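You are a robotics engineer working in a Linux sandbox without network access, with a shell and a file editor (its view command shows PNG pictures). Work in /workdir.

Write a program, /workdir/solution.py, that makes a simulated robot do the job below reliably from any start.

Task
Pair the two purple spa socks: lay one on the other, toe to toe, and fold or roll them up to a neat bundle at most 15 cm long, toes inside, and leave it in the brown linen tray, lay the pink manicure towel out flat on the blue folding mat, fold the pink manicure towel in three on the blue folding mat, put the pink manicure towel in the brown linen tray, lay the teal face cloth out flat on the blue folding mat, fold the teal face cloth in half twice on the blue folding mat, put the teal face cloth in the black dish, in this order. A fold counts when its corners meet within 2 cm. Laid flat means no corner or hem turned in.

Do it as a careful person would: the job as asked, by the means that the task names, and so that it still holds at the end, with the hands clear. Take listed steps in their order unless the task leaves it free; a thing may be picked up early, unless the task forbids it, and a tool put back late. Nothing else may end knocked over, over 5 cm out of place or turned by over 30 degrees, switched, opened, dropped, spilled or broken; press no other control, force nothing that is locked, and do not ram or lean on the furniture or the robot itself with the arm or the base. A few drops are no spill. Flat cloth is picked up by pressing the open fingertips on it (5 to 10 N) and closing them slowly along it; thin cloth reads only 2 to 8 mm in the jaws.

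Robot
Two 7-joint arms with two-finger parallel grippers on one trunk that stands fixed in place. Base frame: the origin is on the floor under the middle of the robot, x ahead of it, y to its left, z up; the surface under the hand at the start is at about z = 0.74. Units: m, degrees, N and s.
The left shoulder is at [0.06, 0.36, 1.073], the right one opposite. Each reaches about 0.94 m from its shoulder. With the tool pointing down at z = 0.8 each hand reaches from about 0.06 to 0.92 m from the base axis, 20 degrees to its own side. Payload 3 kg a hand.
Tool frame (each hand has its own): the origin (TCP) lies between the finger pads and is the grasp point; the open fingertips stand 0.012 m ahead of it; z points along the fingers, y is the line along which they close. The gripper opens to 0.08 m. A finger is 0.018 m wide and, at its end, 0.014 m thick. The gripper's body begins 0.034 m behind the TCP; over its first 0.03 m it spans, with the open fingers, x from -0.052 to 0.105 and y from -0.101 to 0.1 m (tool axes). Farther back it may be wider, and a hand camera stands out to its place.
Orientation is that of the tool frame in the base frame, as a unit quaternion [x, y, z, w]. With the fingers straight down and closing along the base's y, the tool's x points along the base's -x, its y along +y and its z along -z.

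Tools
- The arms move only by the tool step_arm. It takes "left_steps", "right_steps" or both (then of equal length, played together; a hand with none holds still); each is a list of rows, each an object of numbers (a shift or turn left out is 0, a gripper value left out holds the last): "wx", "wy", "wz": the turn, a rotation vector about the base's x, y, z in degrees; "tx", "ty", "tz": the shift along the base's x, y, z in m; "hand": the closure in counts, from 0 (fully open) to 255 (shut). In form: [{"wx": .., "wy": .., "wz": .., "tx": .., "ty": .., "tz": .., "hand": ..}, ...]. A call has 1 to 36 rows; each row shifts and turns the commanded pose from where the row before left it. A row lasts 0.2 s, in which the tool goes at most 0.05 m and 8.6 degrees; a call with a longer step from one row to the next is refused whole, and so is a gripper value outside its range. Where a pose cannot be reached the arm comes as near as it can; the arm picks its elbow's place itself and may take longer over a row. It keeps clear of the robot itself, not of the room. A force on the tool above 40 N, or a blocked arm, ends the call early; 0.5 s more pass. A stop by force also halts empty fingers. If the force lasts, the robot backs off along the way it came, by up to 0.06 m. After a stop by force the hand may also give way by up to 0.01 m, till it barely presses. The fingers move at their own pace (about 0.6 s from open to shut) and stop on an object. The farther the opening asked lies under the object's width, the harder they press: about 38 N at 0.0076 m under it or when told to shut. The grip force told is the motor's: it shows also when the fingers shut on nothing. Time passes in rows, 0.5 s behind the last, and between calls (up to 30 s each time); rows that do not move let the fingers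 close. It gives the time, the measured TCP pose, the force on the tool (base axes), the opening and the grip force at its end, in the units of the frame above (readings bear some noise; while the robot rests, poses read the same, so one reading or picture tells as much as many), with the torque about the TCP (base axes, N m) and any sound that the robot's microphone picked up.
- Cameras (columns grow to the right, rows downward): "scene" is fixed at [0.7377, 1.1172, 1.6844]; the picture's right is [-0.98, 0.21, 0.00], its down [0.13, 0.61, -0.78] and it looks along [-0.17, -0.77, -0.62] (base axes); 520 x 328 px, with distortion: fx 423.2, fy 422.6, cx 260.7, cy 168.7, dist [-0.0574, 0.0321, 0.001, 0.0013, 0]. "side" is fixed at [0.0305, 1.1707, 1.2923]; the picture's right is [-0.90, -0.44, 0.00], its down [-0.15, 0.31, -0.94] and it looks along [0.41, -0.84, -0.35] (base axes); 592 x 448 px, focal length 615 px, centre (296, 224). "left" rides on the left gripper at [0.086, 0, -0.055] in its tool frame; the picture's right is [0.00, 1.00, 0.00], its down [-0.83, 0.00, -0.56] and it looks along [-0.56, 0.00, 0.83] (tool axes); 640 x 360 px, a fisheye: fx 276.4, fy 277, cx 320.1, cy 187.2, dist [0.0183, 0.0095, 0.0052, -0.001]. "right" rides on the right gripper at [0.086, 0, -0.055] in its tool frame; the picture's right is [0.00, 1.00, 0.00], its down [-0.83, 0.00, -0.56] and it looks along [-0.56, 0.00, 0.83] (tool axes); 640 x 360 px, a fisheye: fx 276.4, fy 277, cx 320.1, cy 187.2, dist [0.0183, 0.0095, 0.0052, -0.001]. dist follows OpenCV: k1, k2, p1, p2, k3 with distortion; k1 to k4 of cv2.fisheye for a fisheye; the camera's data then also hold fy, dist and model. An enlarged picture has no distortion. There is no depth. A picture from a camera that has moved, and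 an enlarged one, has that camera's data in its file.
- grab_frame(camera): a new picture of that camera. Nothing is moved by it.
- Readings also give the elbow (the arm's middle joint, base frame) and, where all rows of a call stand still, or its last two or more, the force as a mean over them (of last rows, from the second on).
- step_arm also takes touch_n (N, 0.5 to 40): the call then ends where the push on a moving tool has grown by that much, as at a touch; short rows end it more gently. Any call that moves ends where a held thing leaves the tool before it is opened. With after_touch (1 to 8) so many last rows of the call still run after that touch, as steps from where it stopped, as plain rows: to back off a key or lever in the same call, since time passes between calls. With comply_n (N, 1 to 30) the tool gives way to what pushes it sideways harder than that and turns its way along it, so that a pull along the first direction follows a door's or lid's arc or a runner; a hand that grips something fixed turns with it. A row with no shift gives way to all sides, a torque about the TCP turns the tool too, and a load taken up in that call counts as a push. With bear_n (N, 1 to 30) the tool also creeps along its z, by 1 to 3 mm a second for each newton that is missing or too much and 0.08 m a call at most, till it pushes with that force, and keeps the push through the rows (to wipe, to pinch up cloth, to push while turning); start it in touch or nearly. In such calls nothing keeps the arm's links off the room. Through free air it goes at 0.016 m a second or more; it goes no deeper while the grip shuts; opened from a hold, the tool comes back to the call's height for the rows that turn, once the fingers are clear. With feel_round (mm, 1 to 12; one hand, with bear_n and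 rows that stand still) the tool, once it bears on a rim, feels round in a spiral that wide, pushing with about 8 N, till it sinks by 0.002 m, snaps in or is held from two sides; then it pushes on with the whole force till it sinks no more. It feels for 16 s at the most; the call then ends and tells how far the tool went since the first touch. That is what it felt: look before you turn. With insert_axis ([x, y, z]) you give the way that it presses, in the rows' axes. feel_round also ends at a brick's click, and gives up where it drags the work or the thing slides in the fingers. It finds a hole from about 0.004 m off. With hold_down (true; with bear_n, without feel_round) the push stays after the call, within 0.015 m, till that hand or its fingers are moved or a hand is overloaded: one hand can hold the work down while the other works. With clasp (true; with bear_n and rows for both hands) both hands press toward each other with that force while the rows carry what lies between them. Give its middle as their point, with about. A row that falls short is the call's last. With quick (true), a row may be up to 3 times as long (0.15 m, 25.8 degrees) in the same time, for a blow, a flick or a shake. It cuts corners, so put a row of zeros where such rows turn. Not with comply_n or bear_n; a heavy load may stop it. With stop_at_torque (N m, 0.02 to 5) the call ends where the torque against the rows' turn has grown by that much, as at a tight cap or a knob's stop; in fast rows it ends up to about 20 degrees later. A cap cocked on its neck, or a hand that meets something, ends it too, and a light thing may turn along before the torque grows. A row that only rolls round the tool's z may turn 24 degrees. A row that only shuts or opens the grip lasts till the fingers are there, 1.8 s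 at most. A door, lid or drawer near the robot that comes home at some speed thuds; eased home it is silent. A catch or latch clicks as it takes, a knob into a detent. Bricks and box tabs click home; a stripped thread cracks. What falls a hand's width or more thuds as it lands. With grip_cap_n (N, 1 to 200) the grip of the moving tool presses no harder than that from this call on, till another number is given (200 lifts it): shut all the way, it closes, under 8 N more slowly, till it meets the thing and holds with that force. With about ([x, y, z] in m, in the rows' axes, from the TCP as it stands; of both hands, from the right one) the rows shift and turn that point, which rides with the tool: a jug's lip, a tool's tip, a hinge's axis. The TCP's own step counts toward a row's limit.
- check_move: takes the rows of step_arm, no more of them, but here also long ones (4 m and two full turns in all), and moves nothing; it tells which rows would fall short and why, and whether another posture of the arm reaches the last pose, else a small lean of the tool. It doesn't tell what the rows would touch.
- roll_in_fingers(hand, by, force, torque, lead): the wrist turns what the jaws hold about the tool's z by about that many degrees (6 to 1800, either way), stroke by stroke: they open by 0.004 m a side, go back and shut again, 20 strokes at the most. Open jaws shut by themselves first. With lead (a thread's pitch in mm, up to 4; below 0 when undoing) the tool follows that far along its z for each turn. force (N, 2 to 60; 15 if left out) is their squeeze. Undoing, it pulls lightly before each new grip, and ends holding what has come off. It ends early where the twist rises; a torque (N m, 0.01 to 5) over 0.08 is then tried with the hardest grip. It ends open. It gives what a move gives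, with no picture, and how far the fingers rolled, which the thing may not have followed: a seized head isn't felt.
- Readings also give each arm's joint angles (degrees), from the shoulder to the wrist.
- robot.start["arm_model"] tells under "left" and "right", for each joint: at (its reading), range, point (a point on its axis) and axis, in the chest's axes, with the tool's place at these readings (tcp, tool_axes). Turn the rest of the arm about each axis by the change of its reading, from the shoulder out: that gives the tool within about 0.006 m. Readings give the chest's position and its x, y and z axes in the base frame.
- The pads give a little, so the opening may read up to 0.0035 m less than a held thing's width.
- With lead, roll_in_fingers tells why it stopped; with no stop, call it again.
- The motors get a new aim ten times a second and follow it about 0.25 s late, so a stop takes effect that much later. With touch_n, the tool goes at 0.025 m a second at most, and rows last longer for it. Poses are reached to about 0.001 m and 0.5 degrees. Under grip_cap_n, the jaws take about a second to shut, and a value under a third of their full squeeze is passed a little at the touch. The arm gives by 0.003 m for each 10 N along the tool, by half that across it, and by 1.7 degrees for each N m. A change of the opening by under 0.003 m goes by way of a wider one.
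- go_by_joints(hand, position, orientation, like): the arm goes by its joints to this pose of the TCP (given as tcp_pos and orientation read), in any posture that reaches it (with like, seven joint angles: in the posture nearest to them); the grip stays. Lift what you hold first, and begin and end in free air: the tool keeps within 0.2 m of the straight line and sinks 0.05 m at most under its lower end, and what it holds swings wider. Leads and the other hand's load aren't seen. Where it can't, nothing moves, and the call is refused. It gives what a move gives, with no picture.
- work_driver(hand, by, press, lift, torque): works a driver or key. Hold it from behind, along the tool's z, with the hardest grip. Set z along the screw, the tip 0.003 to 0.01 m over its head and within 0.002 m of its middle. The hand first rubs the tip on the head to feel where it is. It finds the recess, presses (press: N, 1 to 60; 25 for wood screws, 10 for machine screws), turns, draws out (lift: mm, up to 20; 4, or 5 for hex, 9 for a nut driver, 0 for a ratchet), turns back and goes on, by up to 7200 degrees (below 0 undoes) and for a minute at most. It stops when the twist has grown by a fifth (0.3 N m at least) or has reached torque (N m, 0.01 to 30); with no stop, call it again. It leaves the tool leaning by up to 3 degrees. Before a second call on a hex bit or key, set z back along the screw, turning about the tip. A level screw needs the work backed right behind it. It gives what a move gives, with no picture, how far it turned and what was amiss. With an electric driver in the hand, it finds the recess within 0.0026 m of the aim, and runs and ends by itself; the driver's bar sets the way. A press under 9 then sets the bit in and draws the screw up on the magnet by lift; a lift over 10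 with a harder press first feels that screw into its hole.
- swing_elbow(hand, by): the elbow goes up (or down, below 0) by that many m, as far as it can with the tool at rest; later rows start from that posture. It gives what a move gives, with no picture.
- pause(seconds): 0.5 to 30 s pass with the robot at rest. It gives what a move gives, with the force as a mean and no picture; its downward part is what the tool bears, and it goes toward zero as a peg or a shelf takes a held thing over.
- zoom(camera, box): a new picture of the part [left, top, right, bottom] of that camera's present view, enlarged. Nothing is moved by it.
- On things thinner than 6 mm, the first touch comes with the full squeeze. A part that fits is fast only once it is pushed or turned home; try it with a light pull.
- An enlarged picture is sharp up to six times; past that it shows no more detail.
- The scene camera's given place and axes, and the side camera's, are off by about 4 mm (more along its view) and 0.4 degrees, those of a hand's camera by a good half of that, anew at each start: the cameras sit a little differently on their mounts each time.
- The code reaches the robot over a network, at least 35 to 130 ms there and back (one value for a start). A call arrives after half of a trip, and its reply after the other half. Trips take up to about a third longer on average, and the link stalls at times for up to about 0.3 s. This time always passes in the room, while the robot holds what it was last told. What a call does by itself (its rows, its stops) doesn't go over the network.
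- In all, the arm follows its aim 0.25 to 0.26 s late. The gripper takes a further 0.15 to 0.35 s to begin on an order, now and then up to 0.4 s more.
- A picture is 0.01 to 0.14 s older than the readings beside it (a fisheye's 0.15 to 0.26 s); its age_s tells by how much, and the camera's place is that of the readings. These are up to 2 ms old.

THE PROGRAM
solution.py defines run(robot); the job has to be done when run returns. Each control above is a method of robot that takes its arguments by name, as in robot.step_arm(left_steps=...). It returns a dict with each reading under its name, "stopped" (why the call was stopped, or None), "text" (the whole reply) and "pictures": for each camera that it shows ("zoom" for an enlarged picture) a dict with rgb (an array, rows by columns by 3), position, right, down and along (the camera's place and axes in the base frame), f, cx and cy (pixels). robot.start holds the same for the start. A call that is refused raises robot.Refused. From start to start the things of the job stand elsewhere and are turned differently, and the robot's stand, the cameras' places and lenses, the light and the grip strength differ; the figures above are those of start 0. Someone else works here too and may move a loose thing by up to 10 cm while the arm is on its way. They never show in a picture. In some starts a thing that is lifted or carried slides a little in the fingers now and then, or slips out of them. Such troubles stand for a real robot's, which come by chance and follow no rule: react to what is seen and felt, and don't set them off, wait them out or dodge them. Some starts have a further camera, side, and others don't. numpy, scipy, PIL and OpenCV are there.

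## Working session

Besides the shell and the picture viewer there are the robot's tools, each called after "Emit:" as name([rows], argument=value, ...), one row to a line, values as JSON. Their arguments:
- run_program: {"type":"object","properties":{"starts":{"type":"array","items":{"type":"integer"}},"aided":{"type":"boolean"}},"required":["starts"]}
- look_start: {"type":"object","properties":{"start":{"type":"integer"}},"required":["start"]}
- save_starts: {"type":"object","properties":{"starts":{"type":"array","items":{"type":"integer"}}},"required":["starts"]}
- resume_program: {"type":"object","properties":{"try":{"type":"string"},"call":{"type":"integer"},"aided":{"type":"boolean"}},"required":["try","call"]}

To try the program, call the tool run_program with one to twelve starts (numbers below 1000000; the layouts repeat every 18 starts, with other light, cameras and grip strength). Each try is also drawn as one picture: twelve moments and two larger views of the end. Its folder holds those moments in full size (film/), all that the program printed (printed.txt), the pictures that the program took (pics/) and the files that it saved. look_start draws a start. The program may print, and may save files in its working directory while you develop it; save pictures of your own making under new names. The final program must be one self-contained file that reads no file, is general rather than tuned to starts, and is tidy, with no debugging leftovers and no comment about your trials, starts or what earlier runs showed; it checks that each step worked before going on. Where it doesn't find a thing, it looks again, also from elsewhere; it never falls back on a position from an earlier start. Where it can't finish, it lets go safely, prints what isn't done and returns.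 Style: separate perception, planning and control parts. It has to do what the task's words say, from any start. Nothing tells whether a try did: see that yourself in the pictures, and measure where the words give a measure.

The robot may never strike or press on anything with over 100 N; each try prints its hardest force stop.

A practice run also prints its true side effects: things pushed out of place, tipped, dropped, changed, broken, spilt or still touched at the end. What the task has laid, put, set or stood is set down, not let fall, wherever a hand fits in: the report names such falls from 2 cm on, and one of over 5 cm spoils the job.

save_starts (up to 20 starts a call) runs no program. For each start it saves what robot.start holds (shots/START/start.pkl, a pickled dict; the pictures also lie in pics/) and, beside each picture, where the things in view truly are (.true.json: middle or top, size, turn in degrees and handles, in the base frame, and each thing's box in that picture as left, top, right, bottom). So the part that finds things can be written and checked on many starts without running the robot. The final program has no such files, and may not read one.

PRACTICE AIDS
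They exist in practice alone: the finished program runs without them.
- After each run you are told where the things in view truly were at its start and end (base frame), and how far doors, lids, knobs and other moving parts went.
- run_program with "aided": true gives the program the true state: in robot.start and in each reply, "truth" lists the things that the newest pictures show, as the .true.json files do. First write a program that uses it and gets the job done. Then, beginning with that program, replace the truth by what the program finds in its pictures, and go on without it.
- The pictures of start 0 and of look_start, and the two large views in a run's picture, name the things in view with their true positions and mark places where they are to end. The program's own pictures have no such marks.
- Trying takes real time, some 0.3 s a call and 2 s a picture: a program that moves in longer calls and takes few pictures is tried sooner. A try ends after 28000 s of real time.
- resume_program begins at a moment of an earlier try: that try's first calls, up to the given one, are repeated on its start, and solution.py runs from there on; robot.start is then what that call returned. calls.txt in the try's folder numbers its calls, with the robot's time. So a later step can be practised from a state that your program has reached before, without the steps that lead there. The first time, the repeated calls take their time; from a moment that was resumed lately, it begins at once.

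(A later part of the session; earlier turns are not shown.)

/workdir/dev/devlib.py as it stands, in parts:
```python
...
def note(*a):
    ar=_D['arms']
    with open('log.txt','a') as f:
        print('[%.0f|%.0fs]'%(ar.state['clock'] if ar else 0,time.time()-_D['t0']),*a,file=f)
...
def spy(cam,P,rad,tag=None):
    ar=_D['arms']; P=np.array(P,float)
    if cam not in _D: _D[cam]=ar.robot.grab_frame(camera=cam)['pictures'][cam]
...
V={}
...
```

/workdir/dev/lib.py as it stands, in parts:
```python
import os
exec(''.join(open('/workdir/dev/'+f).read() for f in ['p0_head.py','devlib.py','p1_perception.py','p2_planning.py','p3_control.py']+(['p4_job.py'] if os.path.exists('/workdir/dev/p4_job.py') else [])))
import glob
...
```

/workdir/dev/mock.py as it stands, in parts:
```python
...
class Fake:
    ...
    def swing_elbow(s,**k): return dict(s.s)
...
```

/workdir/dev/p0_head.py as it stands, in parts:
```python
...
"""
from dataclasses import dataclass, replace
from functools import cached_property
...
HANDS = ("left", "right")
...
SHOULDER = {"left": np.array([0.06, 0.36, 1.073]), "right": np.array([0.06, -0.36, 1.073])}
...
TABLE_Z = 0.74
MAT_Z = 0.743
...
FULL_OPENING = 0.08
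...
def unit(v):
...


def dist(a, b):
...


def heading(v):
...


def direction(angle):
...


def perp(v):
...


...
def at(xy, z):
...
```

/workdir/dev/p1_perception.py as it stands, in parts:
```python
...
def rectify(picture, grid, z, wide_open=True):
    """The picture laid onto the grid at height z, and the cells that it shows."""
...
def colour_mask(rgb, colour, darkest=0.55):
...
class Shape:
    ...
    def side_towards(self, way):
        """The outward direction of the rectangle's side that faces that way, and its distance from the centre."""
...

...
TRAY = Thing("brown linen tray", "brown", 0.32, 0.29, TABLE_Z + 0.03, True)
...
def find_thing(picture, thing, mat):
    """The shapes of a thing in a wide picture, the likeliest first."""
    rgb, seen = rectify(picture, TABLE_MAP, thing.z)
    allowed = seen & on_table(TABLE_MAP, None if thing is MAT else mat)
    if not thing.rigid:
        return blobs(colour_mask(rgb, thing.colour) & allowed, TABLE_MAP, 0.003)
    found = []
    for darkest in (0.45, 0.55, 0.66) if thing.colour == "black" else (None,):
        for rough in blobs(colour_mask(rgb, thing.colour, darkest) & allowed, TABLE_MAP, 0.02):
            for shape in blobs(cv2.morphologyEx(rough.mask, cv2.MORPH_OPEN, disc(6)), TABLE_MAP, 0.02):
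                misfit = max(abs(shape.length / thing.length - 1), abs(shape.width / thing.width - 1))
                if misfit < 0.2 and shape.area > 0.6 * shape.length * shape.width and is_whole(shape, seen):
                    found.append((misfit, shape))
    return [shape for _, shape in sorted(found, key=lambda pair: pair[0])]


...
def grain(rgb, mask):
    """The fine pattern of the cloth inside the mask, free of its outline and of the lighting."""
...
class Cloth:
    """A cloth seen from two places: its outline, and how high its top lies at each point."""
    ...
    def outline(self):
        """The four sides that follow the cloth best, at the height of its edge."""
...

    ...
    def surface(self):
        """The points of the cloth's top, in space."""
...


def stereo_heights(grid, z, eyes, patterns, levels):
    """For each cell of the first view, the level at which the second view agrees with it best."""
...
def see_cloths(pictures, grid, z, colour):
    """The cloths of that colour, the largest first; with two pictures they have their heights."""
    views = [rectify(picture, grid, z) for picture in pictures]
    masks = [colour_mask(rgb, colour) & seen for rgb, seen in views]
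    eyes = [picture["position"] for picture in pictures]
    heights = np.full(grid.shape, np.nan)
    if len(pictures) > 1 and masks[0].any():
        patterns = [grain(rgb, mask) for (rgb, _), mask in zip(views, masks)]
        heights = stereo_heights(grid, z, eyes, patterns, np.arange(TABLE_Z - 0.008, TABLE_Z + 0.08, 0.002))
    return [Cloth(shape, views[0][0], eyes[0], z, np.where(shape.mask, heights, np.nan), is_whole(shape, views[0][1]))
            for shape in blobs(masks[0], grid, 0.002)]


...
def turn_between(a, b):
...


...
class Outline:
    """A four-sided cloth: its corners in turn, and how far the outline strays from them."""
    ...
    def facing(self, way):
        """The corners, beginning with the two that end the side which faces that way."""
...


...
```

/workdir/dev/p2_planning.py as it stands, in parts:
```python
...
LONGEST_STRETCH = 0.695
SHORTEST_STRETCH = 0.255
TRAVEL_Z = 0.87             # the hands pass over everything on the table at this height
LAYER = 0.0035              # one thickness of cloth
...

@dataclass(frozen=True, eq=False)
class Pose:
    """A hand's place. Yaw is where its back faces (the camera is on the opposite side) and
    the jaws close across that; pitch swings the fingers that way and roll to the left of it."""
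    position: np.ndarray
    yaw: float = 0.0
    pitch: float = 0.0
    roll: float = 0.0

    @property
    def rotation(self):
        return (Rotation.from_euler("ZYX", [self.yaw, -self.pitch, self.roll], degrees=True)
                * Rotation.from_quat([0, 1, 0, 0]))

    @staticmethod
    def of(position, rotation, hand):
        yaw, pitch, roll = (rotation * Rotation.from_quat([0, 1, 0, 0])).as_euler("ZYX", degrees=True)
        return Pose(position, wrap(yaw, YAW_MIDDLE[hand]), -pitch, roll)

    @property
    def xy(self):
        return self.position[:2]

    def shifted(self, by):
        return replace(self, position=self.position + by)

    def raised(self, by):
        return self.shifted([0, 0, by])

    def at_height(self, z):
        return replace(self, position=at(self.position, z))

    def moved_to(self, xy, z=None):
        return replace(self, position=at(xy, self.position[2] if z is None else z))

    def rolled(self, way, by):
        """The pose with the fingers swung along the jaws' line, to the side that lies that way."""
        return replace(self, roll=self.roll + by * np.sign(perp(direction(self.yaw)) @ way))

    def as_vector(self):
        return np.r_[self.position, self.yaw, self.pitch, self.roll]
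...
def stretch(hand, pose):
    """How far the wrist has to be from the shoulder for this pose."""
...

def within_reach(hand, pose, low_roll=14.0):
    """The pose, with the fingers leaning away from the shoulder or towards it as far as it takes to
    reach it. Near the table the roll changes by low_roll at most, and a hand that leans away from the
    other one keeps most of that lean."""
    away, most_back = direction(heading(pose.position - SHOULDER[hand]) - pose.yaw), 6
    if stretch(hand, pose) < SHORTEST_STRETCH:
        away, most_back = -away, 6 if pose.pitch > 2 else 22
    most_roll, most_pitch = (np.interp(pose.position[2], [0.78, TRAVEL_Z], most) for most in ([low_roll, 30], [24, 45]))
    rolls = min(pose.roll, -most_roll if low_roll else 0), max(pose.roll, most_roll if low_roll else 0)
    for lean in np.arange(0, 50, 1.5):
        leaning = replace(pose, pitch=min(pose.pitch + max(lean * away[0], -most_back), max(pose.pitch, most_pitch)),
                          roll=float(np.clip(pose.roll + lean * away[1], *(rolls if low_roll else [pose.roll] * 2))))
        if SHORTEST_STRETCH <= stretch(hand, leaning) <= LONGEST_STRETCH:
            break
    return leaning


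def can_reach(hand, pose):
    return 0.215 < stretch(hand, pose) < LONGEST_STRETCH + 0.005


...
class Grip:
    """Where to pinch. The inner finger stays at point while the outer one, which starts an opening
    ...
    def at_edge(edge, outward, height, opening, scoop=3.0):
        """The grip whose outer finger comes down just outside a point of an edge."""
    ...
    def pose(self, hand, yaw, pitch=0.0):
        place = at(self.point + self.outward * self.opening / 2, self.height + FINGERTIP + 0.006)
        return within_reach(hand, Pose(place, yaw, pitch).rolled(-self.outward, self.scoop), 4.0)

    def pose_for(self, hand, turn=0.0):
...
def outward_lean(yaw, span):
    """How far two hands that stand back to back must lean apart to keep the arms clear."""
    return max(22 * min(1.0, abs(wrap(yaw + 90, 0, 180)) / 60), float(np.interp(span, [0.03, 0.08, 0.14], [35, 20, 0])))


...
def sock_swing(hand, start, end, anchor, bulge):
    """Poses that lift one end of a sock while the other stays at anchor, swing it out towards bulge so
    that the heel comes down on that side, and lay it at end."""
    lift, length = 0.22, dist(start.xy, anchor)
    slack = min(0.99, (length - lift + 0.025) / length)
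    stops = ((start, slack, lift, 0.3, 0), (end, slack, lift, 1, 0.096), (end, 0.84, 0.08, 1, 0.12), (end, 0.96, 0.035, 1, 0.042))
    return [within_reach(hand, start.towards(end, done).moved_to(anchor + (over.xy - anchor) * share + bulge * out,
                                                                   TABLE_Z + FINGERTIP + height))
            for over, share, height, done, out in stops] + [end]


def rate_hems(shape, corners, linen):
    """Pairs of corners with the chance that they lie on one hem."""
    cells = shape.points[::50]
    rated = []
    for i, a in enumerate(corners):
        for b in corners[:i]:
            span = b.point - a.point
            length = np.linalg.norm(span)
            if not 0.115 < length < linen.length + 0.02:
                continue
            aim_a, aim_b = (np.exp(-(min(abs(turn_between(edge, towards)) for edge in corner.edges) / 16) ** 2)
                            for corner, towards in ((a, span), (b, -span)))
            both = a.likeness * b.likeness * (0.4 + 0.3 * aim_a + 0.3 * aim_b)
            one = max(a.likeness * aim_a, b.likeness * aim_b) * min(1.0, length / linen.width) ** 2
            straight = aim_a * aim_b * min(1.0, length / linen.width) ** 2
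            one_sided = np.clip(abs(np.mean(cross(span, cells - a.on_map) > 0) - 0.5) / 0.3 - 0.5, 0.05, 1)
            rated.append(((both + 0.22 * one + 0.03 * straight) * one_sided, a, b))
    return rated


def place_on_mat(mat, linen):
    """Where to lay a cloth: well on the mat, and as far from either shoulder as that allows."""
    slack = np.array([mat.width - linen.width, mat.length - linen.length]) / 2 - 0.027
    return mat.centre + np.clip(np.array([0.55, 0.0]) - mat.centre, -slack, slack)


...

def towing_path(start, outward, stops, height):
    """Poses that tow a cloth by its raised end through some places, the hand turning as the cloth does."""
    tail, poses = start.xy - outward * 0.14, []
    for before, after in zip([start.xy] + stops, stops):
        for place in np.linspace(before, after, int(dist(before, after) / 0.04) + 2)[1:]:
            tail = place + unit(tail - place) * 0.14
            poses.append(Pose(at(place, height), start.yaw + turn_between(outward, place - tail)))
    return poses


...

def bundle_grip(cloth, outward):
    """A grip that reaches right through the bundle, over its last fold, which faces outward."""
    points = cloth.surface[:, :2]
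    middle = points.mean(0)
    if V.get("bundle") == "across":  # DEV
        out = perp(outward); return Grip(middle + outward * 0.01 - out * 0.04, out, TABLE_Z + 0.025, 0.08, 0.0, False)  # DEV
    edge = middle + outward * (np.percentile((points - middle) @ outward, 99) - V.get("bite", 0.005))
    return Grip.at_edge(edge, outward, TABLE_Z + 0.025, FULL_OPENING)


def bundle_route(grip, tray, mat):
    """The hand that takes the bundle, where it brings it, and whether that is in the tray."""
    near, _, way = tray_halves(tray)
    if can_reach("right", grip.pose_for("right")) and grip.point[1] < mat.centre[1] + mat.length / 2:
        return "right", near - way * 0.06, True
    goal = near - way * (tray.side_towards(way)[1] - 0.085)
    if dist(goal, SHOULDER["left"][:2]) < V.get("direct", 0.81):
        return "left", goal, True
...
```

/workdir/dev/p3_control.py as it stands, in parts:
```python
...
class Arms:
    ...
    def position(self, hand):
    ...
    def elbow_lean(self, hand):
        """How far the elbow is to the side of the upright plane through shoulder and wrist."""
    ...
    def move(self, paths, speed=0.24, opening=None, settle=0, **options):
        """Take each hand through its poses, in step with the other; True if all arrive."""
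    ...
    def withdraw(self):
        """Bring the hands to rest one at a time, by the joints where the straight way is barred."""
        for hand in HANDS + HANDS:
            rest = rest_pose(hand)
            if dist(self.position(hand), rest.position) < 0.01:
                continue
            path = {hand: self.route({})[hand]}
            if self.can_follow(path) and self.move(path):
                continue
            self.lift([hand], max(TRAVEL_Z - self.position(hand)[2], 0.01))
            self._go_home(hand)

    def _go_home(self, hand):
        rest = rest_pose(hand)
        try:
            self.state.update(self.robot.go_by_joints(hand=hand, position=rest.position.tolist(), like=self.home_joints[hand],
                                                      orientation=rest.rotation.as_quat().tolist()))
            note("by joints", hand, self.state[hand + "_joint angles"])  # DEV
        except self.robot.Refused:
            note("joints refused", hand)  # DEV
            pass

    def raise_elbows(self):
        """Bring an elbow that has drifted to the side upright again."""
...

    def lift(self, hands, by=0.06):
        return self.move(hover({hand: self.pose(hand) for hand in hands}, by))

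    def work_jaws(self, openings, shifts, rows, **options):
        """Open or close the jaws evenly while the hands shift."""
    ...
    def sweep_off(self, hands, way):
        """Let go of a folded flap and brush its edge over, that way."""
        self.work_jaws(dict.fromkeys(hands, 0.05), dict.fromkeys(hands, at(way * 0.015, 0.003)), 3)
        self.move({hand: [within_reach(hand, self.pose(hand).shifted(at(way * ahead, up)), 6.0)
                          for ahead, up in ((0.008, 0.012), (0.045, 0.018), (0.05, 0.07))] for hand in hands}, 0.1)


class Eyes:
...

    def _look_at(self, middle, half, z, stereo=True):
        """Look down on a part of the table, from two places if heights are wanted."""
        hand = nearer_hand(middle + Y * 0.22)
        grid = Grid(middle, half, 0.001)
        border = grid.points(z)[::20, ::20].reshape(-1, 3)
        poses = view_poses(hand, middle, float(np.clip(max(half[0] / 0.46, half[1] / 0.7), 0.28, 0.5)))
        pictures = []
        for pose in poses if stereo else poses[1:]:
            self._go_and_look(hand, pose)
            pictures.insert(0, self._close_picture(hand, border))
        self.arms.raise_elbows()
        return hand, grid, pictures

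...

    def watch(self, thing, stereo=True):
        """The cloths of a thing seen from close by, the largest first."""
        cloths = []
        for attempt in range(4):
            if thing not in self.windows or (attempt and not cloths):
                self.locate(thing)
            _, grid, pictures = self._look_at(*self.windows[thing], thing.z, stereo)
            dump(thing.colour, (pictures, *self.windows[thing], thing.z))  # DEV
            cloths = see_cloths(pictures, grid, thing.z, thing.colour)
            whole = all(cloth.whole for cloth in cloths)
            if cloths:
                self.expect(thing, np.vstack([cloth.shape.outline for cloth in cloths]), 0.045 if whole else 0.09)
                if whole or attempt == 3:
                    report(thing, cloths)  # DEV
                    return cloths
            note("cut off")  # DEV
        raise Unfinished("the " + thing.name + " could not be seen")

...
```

```bash
cd /workdir/dev && python3 - <<'EOF'
import re
def sub(s,a,b):
    assert s.count(a)==1,(s.count(a),a); return s.replace(a,b)
def between(s,a,b,new):
    i=s.index(a); j=s.index(b,i) if b else len(s); return s[:i]+new+s[j:]
s=open('p2_planning.py').read()
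s=between(s,'def within_reach','def can_reach','''def within_reach(hand, pose, low_roll=14.0):
    """The pose, with the fingers leaning away from the shoulder or towards it as far as it takes to
    reach it. Near the table they roll by low_roll at most; with 0 they keep their roll. A hand that
    leans away from the other one keeps most of that lean."""
    away, most_back = direction(heading(pose.position - SHOULDER[hand]) - pose.yaw), 6
    if stretch(hand, pose) < SHORTEST_STRETCH:
        away, most_back = -away, 6 if pose.pitch > 2 else 22
    most_pitch = max(pose.pitch, np.interp(pose.position[2], [0.78, TRAVEL_Z], [25, 50]))
    most_roll = max(abs(pose.roll), np.interp(pose.position[2], [0.78, TRAVEL_Z], [low_roll, 30]))
    for lean in np.arange(0, 48, 1.5):
        leaning = replace(pose, pitch=min(pose.pitch + max(lean * away[0], -most_back), most_pitch),
                          roll=float(np.clip(pose.roll + lean * away[1] * (low_roll > 0), -most_roll, most_roll)))
        if SHORTEST_STRETCH <= stretch(hand, leaning) <= LONGEST_STRETCH:
            break
    return leaning


''')
s=sub(s,'''        return within_reach(hand, Pose(place, yaw, pitch).rolled(-self.outward, self.scoop), 4.0)
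''','''        scooping = Pose(place, yaw, pitch).rolled(-self.outward, self.scoop)
        pose = within_reach(hand, scooping, 0.0)
        return pose if can_reach(hand, pose) else within_reach(hand, scooping, 4.0)
''')
s=sub(s,'''float(np.interp(span, [0.03, 0.08, 0.14], [35, 20, 0])))''','''float(np.interp(span, [0.13, 0.22], [22, 0])))''')
s=sub(s,'''for over, share, height, done, out in stops] + [end]''','''for over, share, height, done, out in stops] + [within_reach(hand, end, 6.0)]''')
s=sub(s,'''if not 0.115 < length <''','''if not 0.15 < length <''')
s=sub(s,'''    """Where to lay a cloth: well on the mat, and as far from either shoulder as that allows."""''','''    """Where to lay a cloth: well on the mat, and as far from the shoulders and the tray as that allows."""''')
s=sub(s,'''np.array([0.55, 0.0]) - mat.centre''','''np.array([0.55, linen.length / 2 - 0.13]) - mat.centre''')
s=between(s,'''@dataclass(frozen=True, eq=False)
class Fold''','def towing_path','''@dataclass(frozen=True, eq=False)
class Fold:
    """The side that faces way is laid over that share of the cloth."""
    way: np.ndarray
    share: float
    layers: int             # how many the flap has; a flap of one layer takes both hands
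    top: float              # how far over the mat the fingertips let go of it
    beyond: float = 0.0     # where its edge is to lie, from the exact place: further on,
    aside: float = 0.0      # and to the left of the way
    lead: float = 0.0       # how much further the hand goes, as the flap falls back a little

    @property
    def tolerance(self):
        return min(0.014, 0.0195 - float(np.hypot(self.beyond, self.aside)))

    def goals(self, outline):
        """Where the two corners of the flap are to lie."""
        a, b, c, d = outline.facing(self.way)
        offset = unit(c + d - a - b) * self.beyond + unit(b - a) * self.aside
        return np.array([a + (d - a) * self.share, b + (c - b) * self.share]) + offset

    def lanes(self, ends, inset):
        """The points between two ends at which the hands work."""
        step = unit(ends[1] - ends[0]) * inset
        return [ends[0] + step, ends[1] - step] if self.layers == 1 else [ends.mean(0)]

    def moves(self, outline):
        """Each grip, with the place to which its point goes."""
        corners = outline.facing(self.way)
        outward, moves = unit(corners[:2].sum(0) - corners[2:].sum(0)), {}
        for edge, goal in zip(self.lanes(corners[:2], 0.016), self.lanes(self.goals(outline), 0.016)):
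            grip = Grip.at_edge(edge, outward, MAT_Z + LAYER + 0.0115 * (self.layers - 1),
                                V.get("bite%d" % self.layers, 0.05 + 0.005 * self.layers), 3.0 * self.layers)
            moves[grip] = goal + outward * (dist(edge, grip.point) - self.lead)
        return moves

    def nudges(self, ends, goals):
        """Where to press on a flap whose corners lie at ends, and how to draw it to the goals."""
        inward, errors = -perp(unit(ends[1] - ends[0])), ends - goals
        errors = errors.mean(0) + np.outer((errors - errors.mean(0)) @ inward, inward)
        pulls = -errors if self.layers == 1 else [-errors.mean(0)]
        return {Grip(lane + inward * 0.02, inward, MAT_Z + self.top, 0.05): pull for lane, pull in zip(self.lanes(ends, 0.025), pulls)}

    def sides_after(self, outline):
        """The lengths that the outline's sides should have after the fold, beginning with the fold line."""
        return Outline(outline.facing(self.way), 0).sides * np.array([1, 1 - self.share / 2] * 2)


# The inner layer of a double fold takes the shorter way round and comes out ahead of the outer one,
# so the face cloth's first flap is laid a little aside and its second one a little short.
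TOWEL_FOLDS = (Fold(Y, 2 / 3, 1, 0.013, beyond=-0.006), Fold(-Y, 1.0, 1, 0.023, lead=0.006))
FACE_CLOTH_FOLDS = (Fold(Y, 1.0, 1, 0.013, aside=0.008), Fold(X, 1.0, 2, 0.028, beyond=-0.009, lead=0.005))


''')
s=between(s,'def towing_path','def bundle_grip','''def towing_path(start, outward, stops, length):
    """Poses that tow a cloth by its raised end through some places, the hand turning as the cloth does."""
    tail, poses = start.xy - outward * length, [start]
    for before, after in zip([start.xy] + stops, stops):
        for place in np.linspace(before, after, int(dist(before, after) / 0.04) + 2)[1:]:
            tail = place + unit(tail - place) * length
            poses.append(Pose(at(place, start.position[2]), start.yaw + turn_between(outward, place - tail)))
    return poses


def sock_lane(hand, mat, base, shapes):
    """Where to lay out a sock: the place of its toe end, the way to trail it and the way its foot points."""
    if hand == "right":
        return mat.centre + Y * 0.15, Y, Y
    if base:
        way = unit(base.toe - base.cuff)
        beside = perp(way) * np.sign(perp(way) @ (mat.centre + [0.04, 0.38] - base.shape.middle))
        return base.toe - base.foot * 0.05 + beside * 0.135, way, base.foot
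    taken = np.concatenate([shape.outline[:, 1] for shape in shapes])
    lanes = [mat.centre + offset for offset in ([-0.08, 0.36], [-0.08, 0.51], [-0.11, 0.18])]
    return max(lanes, key=lambda lane: min(np.abs(taken - lane[1]).min(), 0.09)), -X, -X


def tray_halves(tray):
    """The middles of the tray's near half and far half, and the way along them away from the mat."""
    outward, half = tray.side_towards(X)
    return tray.centre - outward * (half / 2 - 0.003), tray.centre + outward * (half / 2 - 0.011), tray.side_towards(-Y)[0]


def berth(container, shape, mat):
    """Where a folded cloth is to lie in a container, the way it comes in, and the places it passes on its way there."""
    if container is TRAY:
        _, goal, way = tray_halves(shape)
        return goal, way, [goal - way * 0.16 + X * 0.02]
    way = shape.side_towards(direction(-65))[0]
    gate = shape.centre - way * 0.115
    past_tray = np.array([np.clip(gate[0] - 0.02, mat.centre[0] + 0.19, mat.centre[0] + 0.27), mat.centre[1] - 0.11])
    return shape.centre, way, [past_tray, gate]


''')
s=between(s,'def bundle_grip',None,'''def bundle_grip(cloth, outward):
    """A grip that reaches right through the bundle, over its last fold, which faces outward."""
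    points = cloth.surface[:, :2]
    middle = points.mean(0)
    edge = middle + outward * (np.percentile((points - middle) @ outward, 99) - 0.01)
    return Grip.at_edge(edge, outward, TABLE_Z + 0.025, FULL_OPENING)


def bundle_route(grip, tray, mat):
    """The hand that takes the bundle, where it brings it, and whether that is in the tray."""
    near, _, way = tray_halves(tray)
    if can_reach("right", grip.pose_for("right")) and grip.point[1] < mat.centre[1] + mat.length / 2:
        return "right", near - way * 0.06, True
    return "left", np.array([mat.centre[0] + 0.03, np.clip(0.0, mat.centre[1] - 0.1, mat.centre[1] + 0.1)]), False


''')
open('p2_planning.py','w').write(s)

# ---------------- control
s=open('p3_control.py').read()
s=between(s,'    def _go_home(self, hand):','    def lift(self','''    def _go_by_joints(self, hand, pose):
        """Go to a pose in free air, in the posture nearest to the one at the start."""
        with suppress(self.robot.Refused):
            self.state.update(self.robot.go_by_joints(hand=hand, position=pose.position.tolist(), like=self.home_joints[hand],
                                                      orientation=pose.rotation.as_quat().tolist()))
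        note("by joints", hand, self.state[hand + "_joint angles"], round(self.elbow_lean(hand), 3))  # DEV

    def straighten(self):
        """Bring an elbow that has drifted to the side upright again, and untwist the upper arm."""
        for hand in HANDS:
            if self.elbow_lean(hand) > 0.11 and abs(self.state[hand + "_joint angles"][2]) < 85:
                note("elbow", hand, round(self.elbow_lean(hand), 3), self.state[hand + "_joint angles"])  # DEV
                with suppress(self.robot.Refused):
                    self.state.update(self.robot.swing_elbow(hand=hand, by=0.25))
            if abs(self.state[hand + "_joint angles"][2]) >= 85:
                note("twisted", hand, round(self.elbow_lean(hand), 3), self.state[hand + "_joint angles"])  # DEV
                self._go_by_joints(hand, self.pose(hand))

''')
s=sub(s,"self._go_home(hand)","self._go_by_joints(hand, rest)")
s=sub(s,"self.arms.raise_elbows()","self.arms.straighten()")
s=sub(s,'''        self.work_jaws(dict.fromkeys(hands, 0.05), dict.fromkeys(hands, at(way * 0.015, 0.003)), 3)
        self.move({hand: [within''','''        if V.get("spy"): spy("side", self.position(hands[0]) - [0, 0, 0.01], 0.09, "rel0")  # DEV
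        self.work_jaws(dict.fromkeys(hands, 0.05), dict.fromkeys(hands, at(way * 0.015, 0.003)), 3)
        if V.get("spy"): spy("side", self.position(hands[0]) - at(way * 0.015, 0.013), 0.09, "rel1")  # DEV
        self.move({hand: [within''')
s=sub(s,'''                if whole or attempt == 3:''','''                if (whole and cloths[0].is_measured) or attempt == 3:''')
s=sub(s,"def watch(self, thing, stereo=True):","def watch(self, thing):")
s=sub(s,"thing.z, stereo)","thing.z)")
s=sub(s,'''    def _look_at(self, middle, half, z, stereo=True):
        """Look down on a part of the table, from two places if heights are wanted."""''','''    def _look_at(self, middle, half, z):
        """Look down on a part of the table from two places."""''')
s=sub(s,"for pose in poses if stereo else poses[1:]:","for pose in poses:")
open('p3_control.py','w').write(s)
s=open('p0_head.py').read()
s=sub(s,"from dataclasses","from contextlib import suppress\nfrom dataclasses")
open('p0_head.py','w').write(s)
s=open('p1_perception.py').read()
s=between(s,'''    """The cloths of that colour, the largest first; with two''','''    return [Cloth(''','''    """The cloths of that colour in two pictures, the largest first."""
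    views = [rectify(picture, grid, z) for picture in pictures]
    masks = [colour_mask(rgb, colour) & seen for rgb, seen in views]
    eyes = [picture["position"] for picture in pictures]
    patterns = [grain(rgb, mask) for (rgb, _), mask in zip(views, masks)]
    heights = stereo_heights(grid, z, eyes, patterns, np.arange(TABLE_Z - 0.008, TABLE_Z + 0.08, 0.002))
''')
open('p1_perception.py','w').write(s)
EOF
```

```text
(no output)
```

```bash
cd /workdir/dev; ls -la; wc -l p*.py devlib.py; cat build.sh; cat p0_head.py devlib.py
```

```text
total 408
drwxr-xr-x 2 agent agent  4096 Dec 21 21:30 .
drwxr-xr-x 9 agent agent  4096 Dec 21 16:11 ..
-rw-r--r-- 1 agent agent  4162 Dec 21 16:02 base0.py
-rwxr-xr-x 1 agent agent   196 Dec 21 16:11 build.sh
-rw-r--r-- 1 agent agent   559 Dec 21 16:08 cam.py
-rw-r--r-- 1 agent agent  3325 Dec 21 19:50 devlib.py
-rw-r--r-- 1 agent agent  1272 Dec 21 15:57 e1.py
-rw-r--r-- 1 agent agent  2159 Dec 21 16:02 e2.py
-rw-r--r-- 1 agent agent  2290 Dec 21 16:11 e3.py
-rw-r--r-- 1 agent agent  4178 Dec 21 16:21 e4.py
-rw-r--r-- 1 agent agent  1603 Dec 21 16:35 e5.py
-rw-r--r-- 1 agent agent  1134 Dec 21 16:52 e6.py
-rw-r--r-- 1 agent agent 10457 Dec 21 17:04 e7.py
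-rw-r--r-- 1 agent agent 12368 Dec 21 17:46 e8.py
-rw-r--r-- 1 agent agent 16789 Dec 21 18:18 e9.py
-rw-r--r-- 1 agent agent   444 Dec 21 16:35 elook.py
-rw-r--r-- 1 agent agent   586 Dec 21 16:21 lib.py
-rw-r--r-- 1 agent agent  2691 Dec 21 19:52 mock.py
-rw-r--r-- 1 agent agent  2935 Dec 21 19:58 mock2.py
-rw-r--r-- 1 agent agent   819 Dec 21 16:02 mont.py
-rw-r--r-- 1 agent agent 23074 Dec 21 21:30 old_p1.py
-rw-r--r-- 1 agent agent 16731 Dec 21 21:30 old_p2.py
-rw-r--r-- 1 agent agent 17310 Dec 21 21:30 old_p3.py
-rw-r--r-- 1 agent agent 22935 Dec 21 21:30 old_p4.py
-rw-r--r-- 1 agent agent  1840 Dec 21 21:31 p0_head.py
-rw-r--r-- 1 agent agent 26002 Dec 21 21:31 p1_perception.py
-rw-r--r-- 1 agent agent 18889 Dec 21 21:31 p2_planning.py
-rw-r--r-- 1 agent agent 17619 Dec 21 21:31 p3_control.py
-rw-r--r-- 1 agent agent 22935 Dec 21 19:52 p4_job.py
-rw-r--r-- 1 agent agent  4853 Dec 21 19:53 r12.py
-rw-r--r-- 1 agent agent   439 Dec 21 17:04 r7.py
-rw-r--r-- 1 agent agent   798 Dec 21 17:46 r8.py
-rw-r--r-- 1 agent agent  1353 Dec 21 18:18 r9.py
-rw-r--r-- 1 agent agent  1239 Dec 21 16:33 rows.py
-rw-r--r-- 1 agent agent  1187 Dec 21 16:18 t1.py
-rw-r--r-- 1 agent agent  1136 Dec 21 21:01 t10.py
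-rw-r--r-- 1 agent agent  2719 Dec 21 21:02 t11.py
-rw-r--r-- 1 agent agent   807 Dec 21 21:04 t12.py
-rw-r--r-- 1 agent agent  1294 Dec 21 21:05 t13.py
-rw-r--r-- 1 agent agent   987 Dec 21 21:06 t14.py
-rw-r--r-- 1 agent agent  1285 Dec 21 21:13 t15.py
-rw-r--r-- 1 agent agent  1193 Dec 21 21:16 t16.py
-rw-r--r-- 1 agent agent   503 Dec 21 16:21 t2.py
-rw-r--r-- 1 agent agent   725 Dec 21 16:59 t3.py
-rw-r--r-- 1 agent agent   623 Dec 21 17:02 t4.py
-rw-r--r-- 1 agent agent   829 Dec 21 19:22 t5.py
-rw-r--r-- 1 agent agent   362 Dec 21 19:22 t6.py
-rw-r--r-- 1 agent agent  1319 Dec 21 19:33 t7.py
-rw-r--r-- 1 agent agent  1612 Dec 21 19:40 t8.py
-rw-r--r-- 1 agent agent   669 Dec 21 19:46 t9.py
-rw-r--r-- 1 agent agent     1 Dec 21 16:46 ticket
-rw-r--r-- 1 agent agent  1600 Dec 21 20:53 vc.py
-rw-r--r-- 1 agent agent  1679 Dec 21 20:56 vflat.py
   66 p0_head.py
  561 p1_perception.py
  379 p2_planning.py
  348 p3_control.py
  414 p4_job.py
   57 devlib.py
 1825 total
#!/bin/bash
cd /workdir/dev; cat p0_head.py devlib.py p1_perception.py p2_planning.py p3_control.py $(ls p4_job.py 2>/dev/null) "$@" > ../solution.py; python3 -m py_compile ../solution.py && date
"""Pairs and bundles two socks, and flattens, folds and stows a towel and a face cloth.

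The file has four parts: perception (pictures to shapes on the table), planning (shapes to
grips and paths), control (grips and paths to robot calls) and the job that ties them together.
Lengths are in metres and angles in degrees, in the base frame.
"""
from contextlib import suppress
from dataclasses import dataclass, replace
from functools import cached_property

import cv2
import numpy as np
from scipy.spatial.transform import Rotation

cv2.setNumThreads(1)

HANDS = ("left", "right")
SIDE = {"left": 1.0, "right": -1.0}
OTHER = {"left": "right", "right": "left"}
SHOULDER = {"left": np.array([0.06, 0.36, 1.073]), "right": np.array([0.06, -0.36, 1.073])}
X, Y = np.array([1.0, 0.0]), np.array([0.0, 1.0])
TABLE_Z = 0.74
MAT_Z = 0.743
FINGERTIP = 0.012           # how far the fingertips stand ahead of the TCP
FULL_OPENING = 0.08
CAMERA_IN_TOOL = np.array([0.086, 0.0, -0.055])
CAMERA_AXES_IN_TOOL = np.array([[0.0, 1.0, 0.0], [-0.8274, 0.0, -0.5617], [-0.5617, 0.0, 0.8274]])


def unit(v):
    v = np.asarray(v, float)
    return v / (np.linalg.norm(v) + 1e-12)


def dist(a, b):
    return float(np.linalg.norm(np.asarray(a, float) - np.asarray(b, float)))


def heading(v):
    return float(np.degrees(np.arctan2(v[1], v[0])))


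def direction(angle):
    return np.array([np.cos(np.radians(angle)), np.sin(np.radians(angle))])


def perp(v):
    return np.array([-v[1], v[0]])


def turned(v, angle):
    return v * np.cos(np.radians(angle)) + perp(v) * np.sin(np.radians(angle))


def cross(a, b):
    return a[..., 0] * b[..., 1] - a[..., 1] * b[..., 0]


def wrap(angle, middle=0.0, period=360.0):
    return (angle - middle + period / 2) % period - period / 2 + middle


def at(xy, z):
    return np.array([xy[0], xy[1], z], float)


import os, time, pickle, traceback
_D={'n':0,'arms':None,'t0':time.time()}
def note(*a):
    ar=_D['arms']
    with open('log.txt','a') as f:
        print('[%.0f|%.0fs]'%(ar.state['clock'] if ar else 0,time.time()-_D['t0']),*a,file=f)
def keep(tag,rgb):
    _D['n']+=1; cv2.imwrite('m%03d_%s.png'%(_D['n'],tag),np.ascontiguousarray(rgb[...,::-1])); note('pic',_D['n'],tag)
def dump(tag,obj):
    _D['d']=_D.get('d',0)+1
    pickle.dump(obj,open('d%03d_%s.pkl'%(_D['d'],tag),'wb'))
def startno():
    import re
    return int(re.findall(r'start(\d+)',os.getcwd())[-1])
def spy(cam,P,rad,tag=None):
    ar=_D['arms']; P=np.array(P,float)
    if cam not in _D: _D[cam]=ar.robot.grab_frame(camera=cam)['pictures'][cam]
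    c=_D[cam]; u,v=project(c,P); a=c['f']*rad/dist(P,c['position']); H,W=c['rgb'].shape[:2]
    try: keep(tag or cam,ar.robot.zoom(camera=cam,box=[int(max(0,u-a)),int(max(0,v-a)),int(min(W,u+a)),int(min(H,v+a))])['pictures']['zoom']['rgb'])
    except Exception as e: note('spy failed',e)
def truth(name):
    return [t for t in (_D['arms'].state.get('truth') or []) if name in t['name']]
np.set_printoptions(precision=4,suppress=True,linewidth=200)
def heat(h,lo,hi):
    im=cv2.applyColorMap(np.uint8(np.clip((np.nan_to_num(h,nan=lo)-lo)/(hi-lo),0,1)*255),cv2.COLORMAP_TURBO)[...,::-1].copy(); im[np.isnan(h)]=0; return im
def draw_cloth(cloth,corners=(),marks=()):
    im=cloth.rgb.copy(); g=cloth.shape.grid
    for c in corners:
        p=tuple(int(v) for v in g.to_cell(c.point)); cv2.circle(im,p,3,(255,255,0),1)
        cv2.putText(im,'%d/%d/%d'%(100*c.likeness,c.angle,1000*(c.height-MAT_Z)),(p[0]-25,p[1]-6),0,0.42,(255,255,255),1)
    for m in marks: cv2.circle(im,tuple(int(v) for v in g.to_cell(m[:2])),7,(0,255,0),2)
    h=cv2.resize(heat(cloth.heights,0.74,0.78),None,fx=1/3,fy=1/3,interpolation=cv2.INTER_AREA); im[:h.shape[0],:h.shape[1]][h.any(2)]=h[h.any(2)]
    return im
def ticket():
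    import fcntl
    with open('/workdir/dev/ticket','r+') as f:
        fcntl.flock(f,fcntl.LOCK_EX); n=int(f.read() or 0); f.seek(0); f.write(str(n+1)); return n
V={}
def trace(arms):
    with open('trace.txt','a') as f:
        print('%.1f'%arms.state['clock'],*['%s %s lean %.2f %s'%(h[0],arms.pose(h).as_vector().round(2).tolist(),arms.elbow_lean(h),[round(j) for j in arms.state[h+'_joint angles']]) for h in HANDS],file=f)
def true_corners(thing):
    return [np.array(t['corners']) for t in (_D.get('truth') or []) if t['name'][:12]==thing.name[:12] and 'corners' in t]
def report(thing,cloths):
    c=cloths[0]; im=draw_cloth(c); T=true_corners(thing)
    if not T and 'truth' in _D['arms'].robot.start:
        _D['truth']=_D['arms'].robot.grab_frame(camera=nearer_hand(c.shape.centre+Y*0.22)).get('truth'); T=true_corners(thing); note('truth by wide')
    for k,C in enumerate(T):
        for i,p in enumerate(C):
            q=c.eye[:2]+(p[:2]-c.eye[:2])*(c.eye[2]-c.z)/(c.eye[2]-p[2]); cv2.circle(im,tuple(int(v) for v in c.shape.grid.to_cell(q)),3,[(255,255,0),(255,0,0),(0,0,255),(255,255,255)][i if len(T)==1 else 3*k],-1)
    keep(thing.colour+'_'+_D.pop('tag','look'),im); _D['T']=T
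    note('TRUE',thing.colour,[C.round(4).tolist() for C in T])
def tag(t): _D['tag']=t
def spread_of(C):
    C=np.array(C)[:,:2]; return round(float(np.linalg.norm(C[:,None]-C[None],axis=2).max()),4)
```

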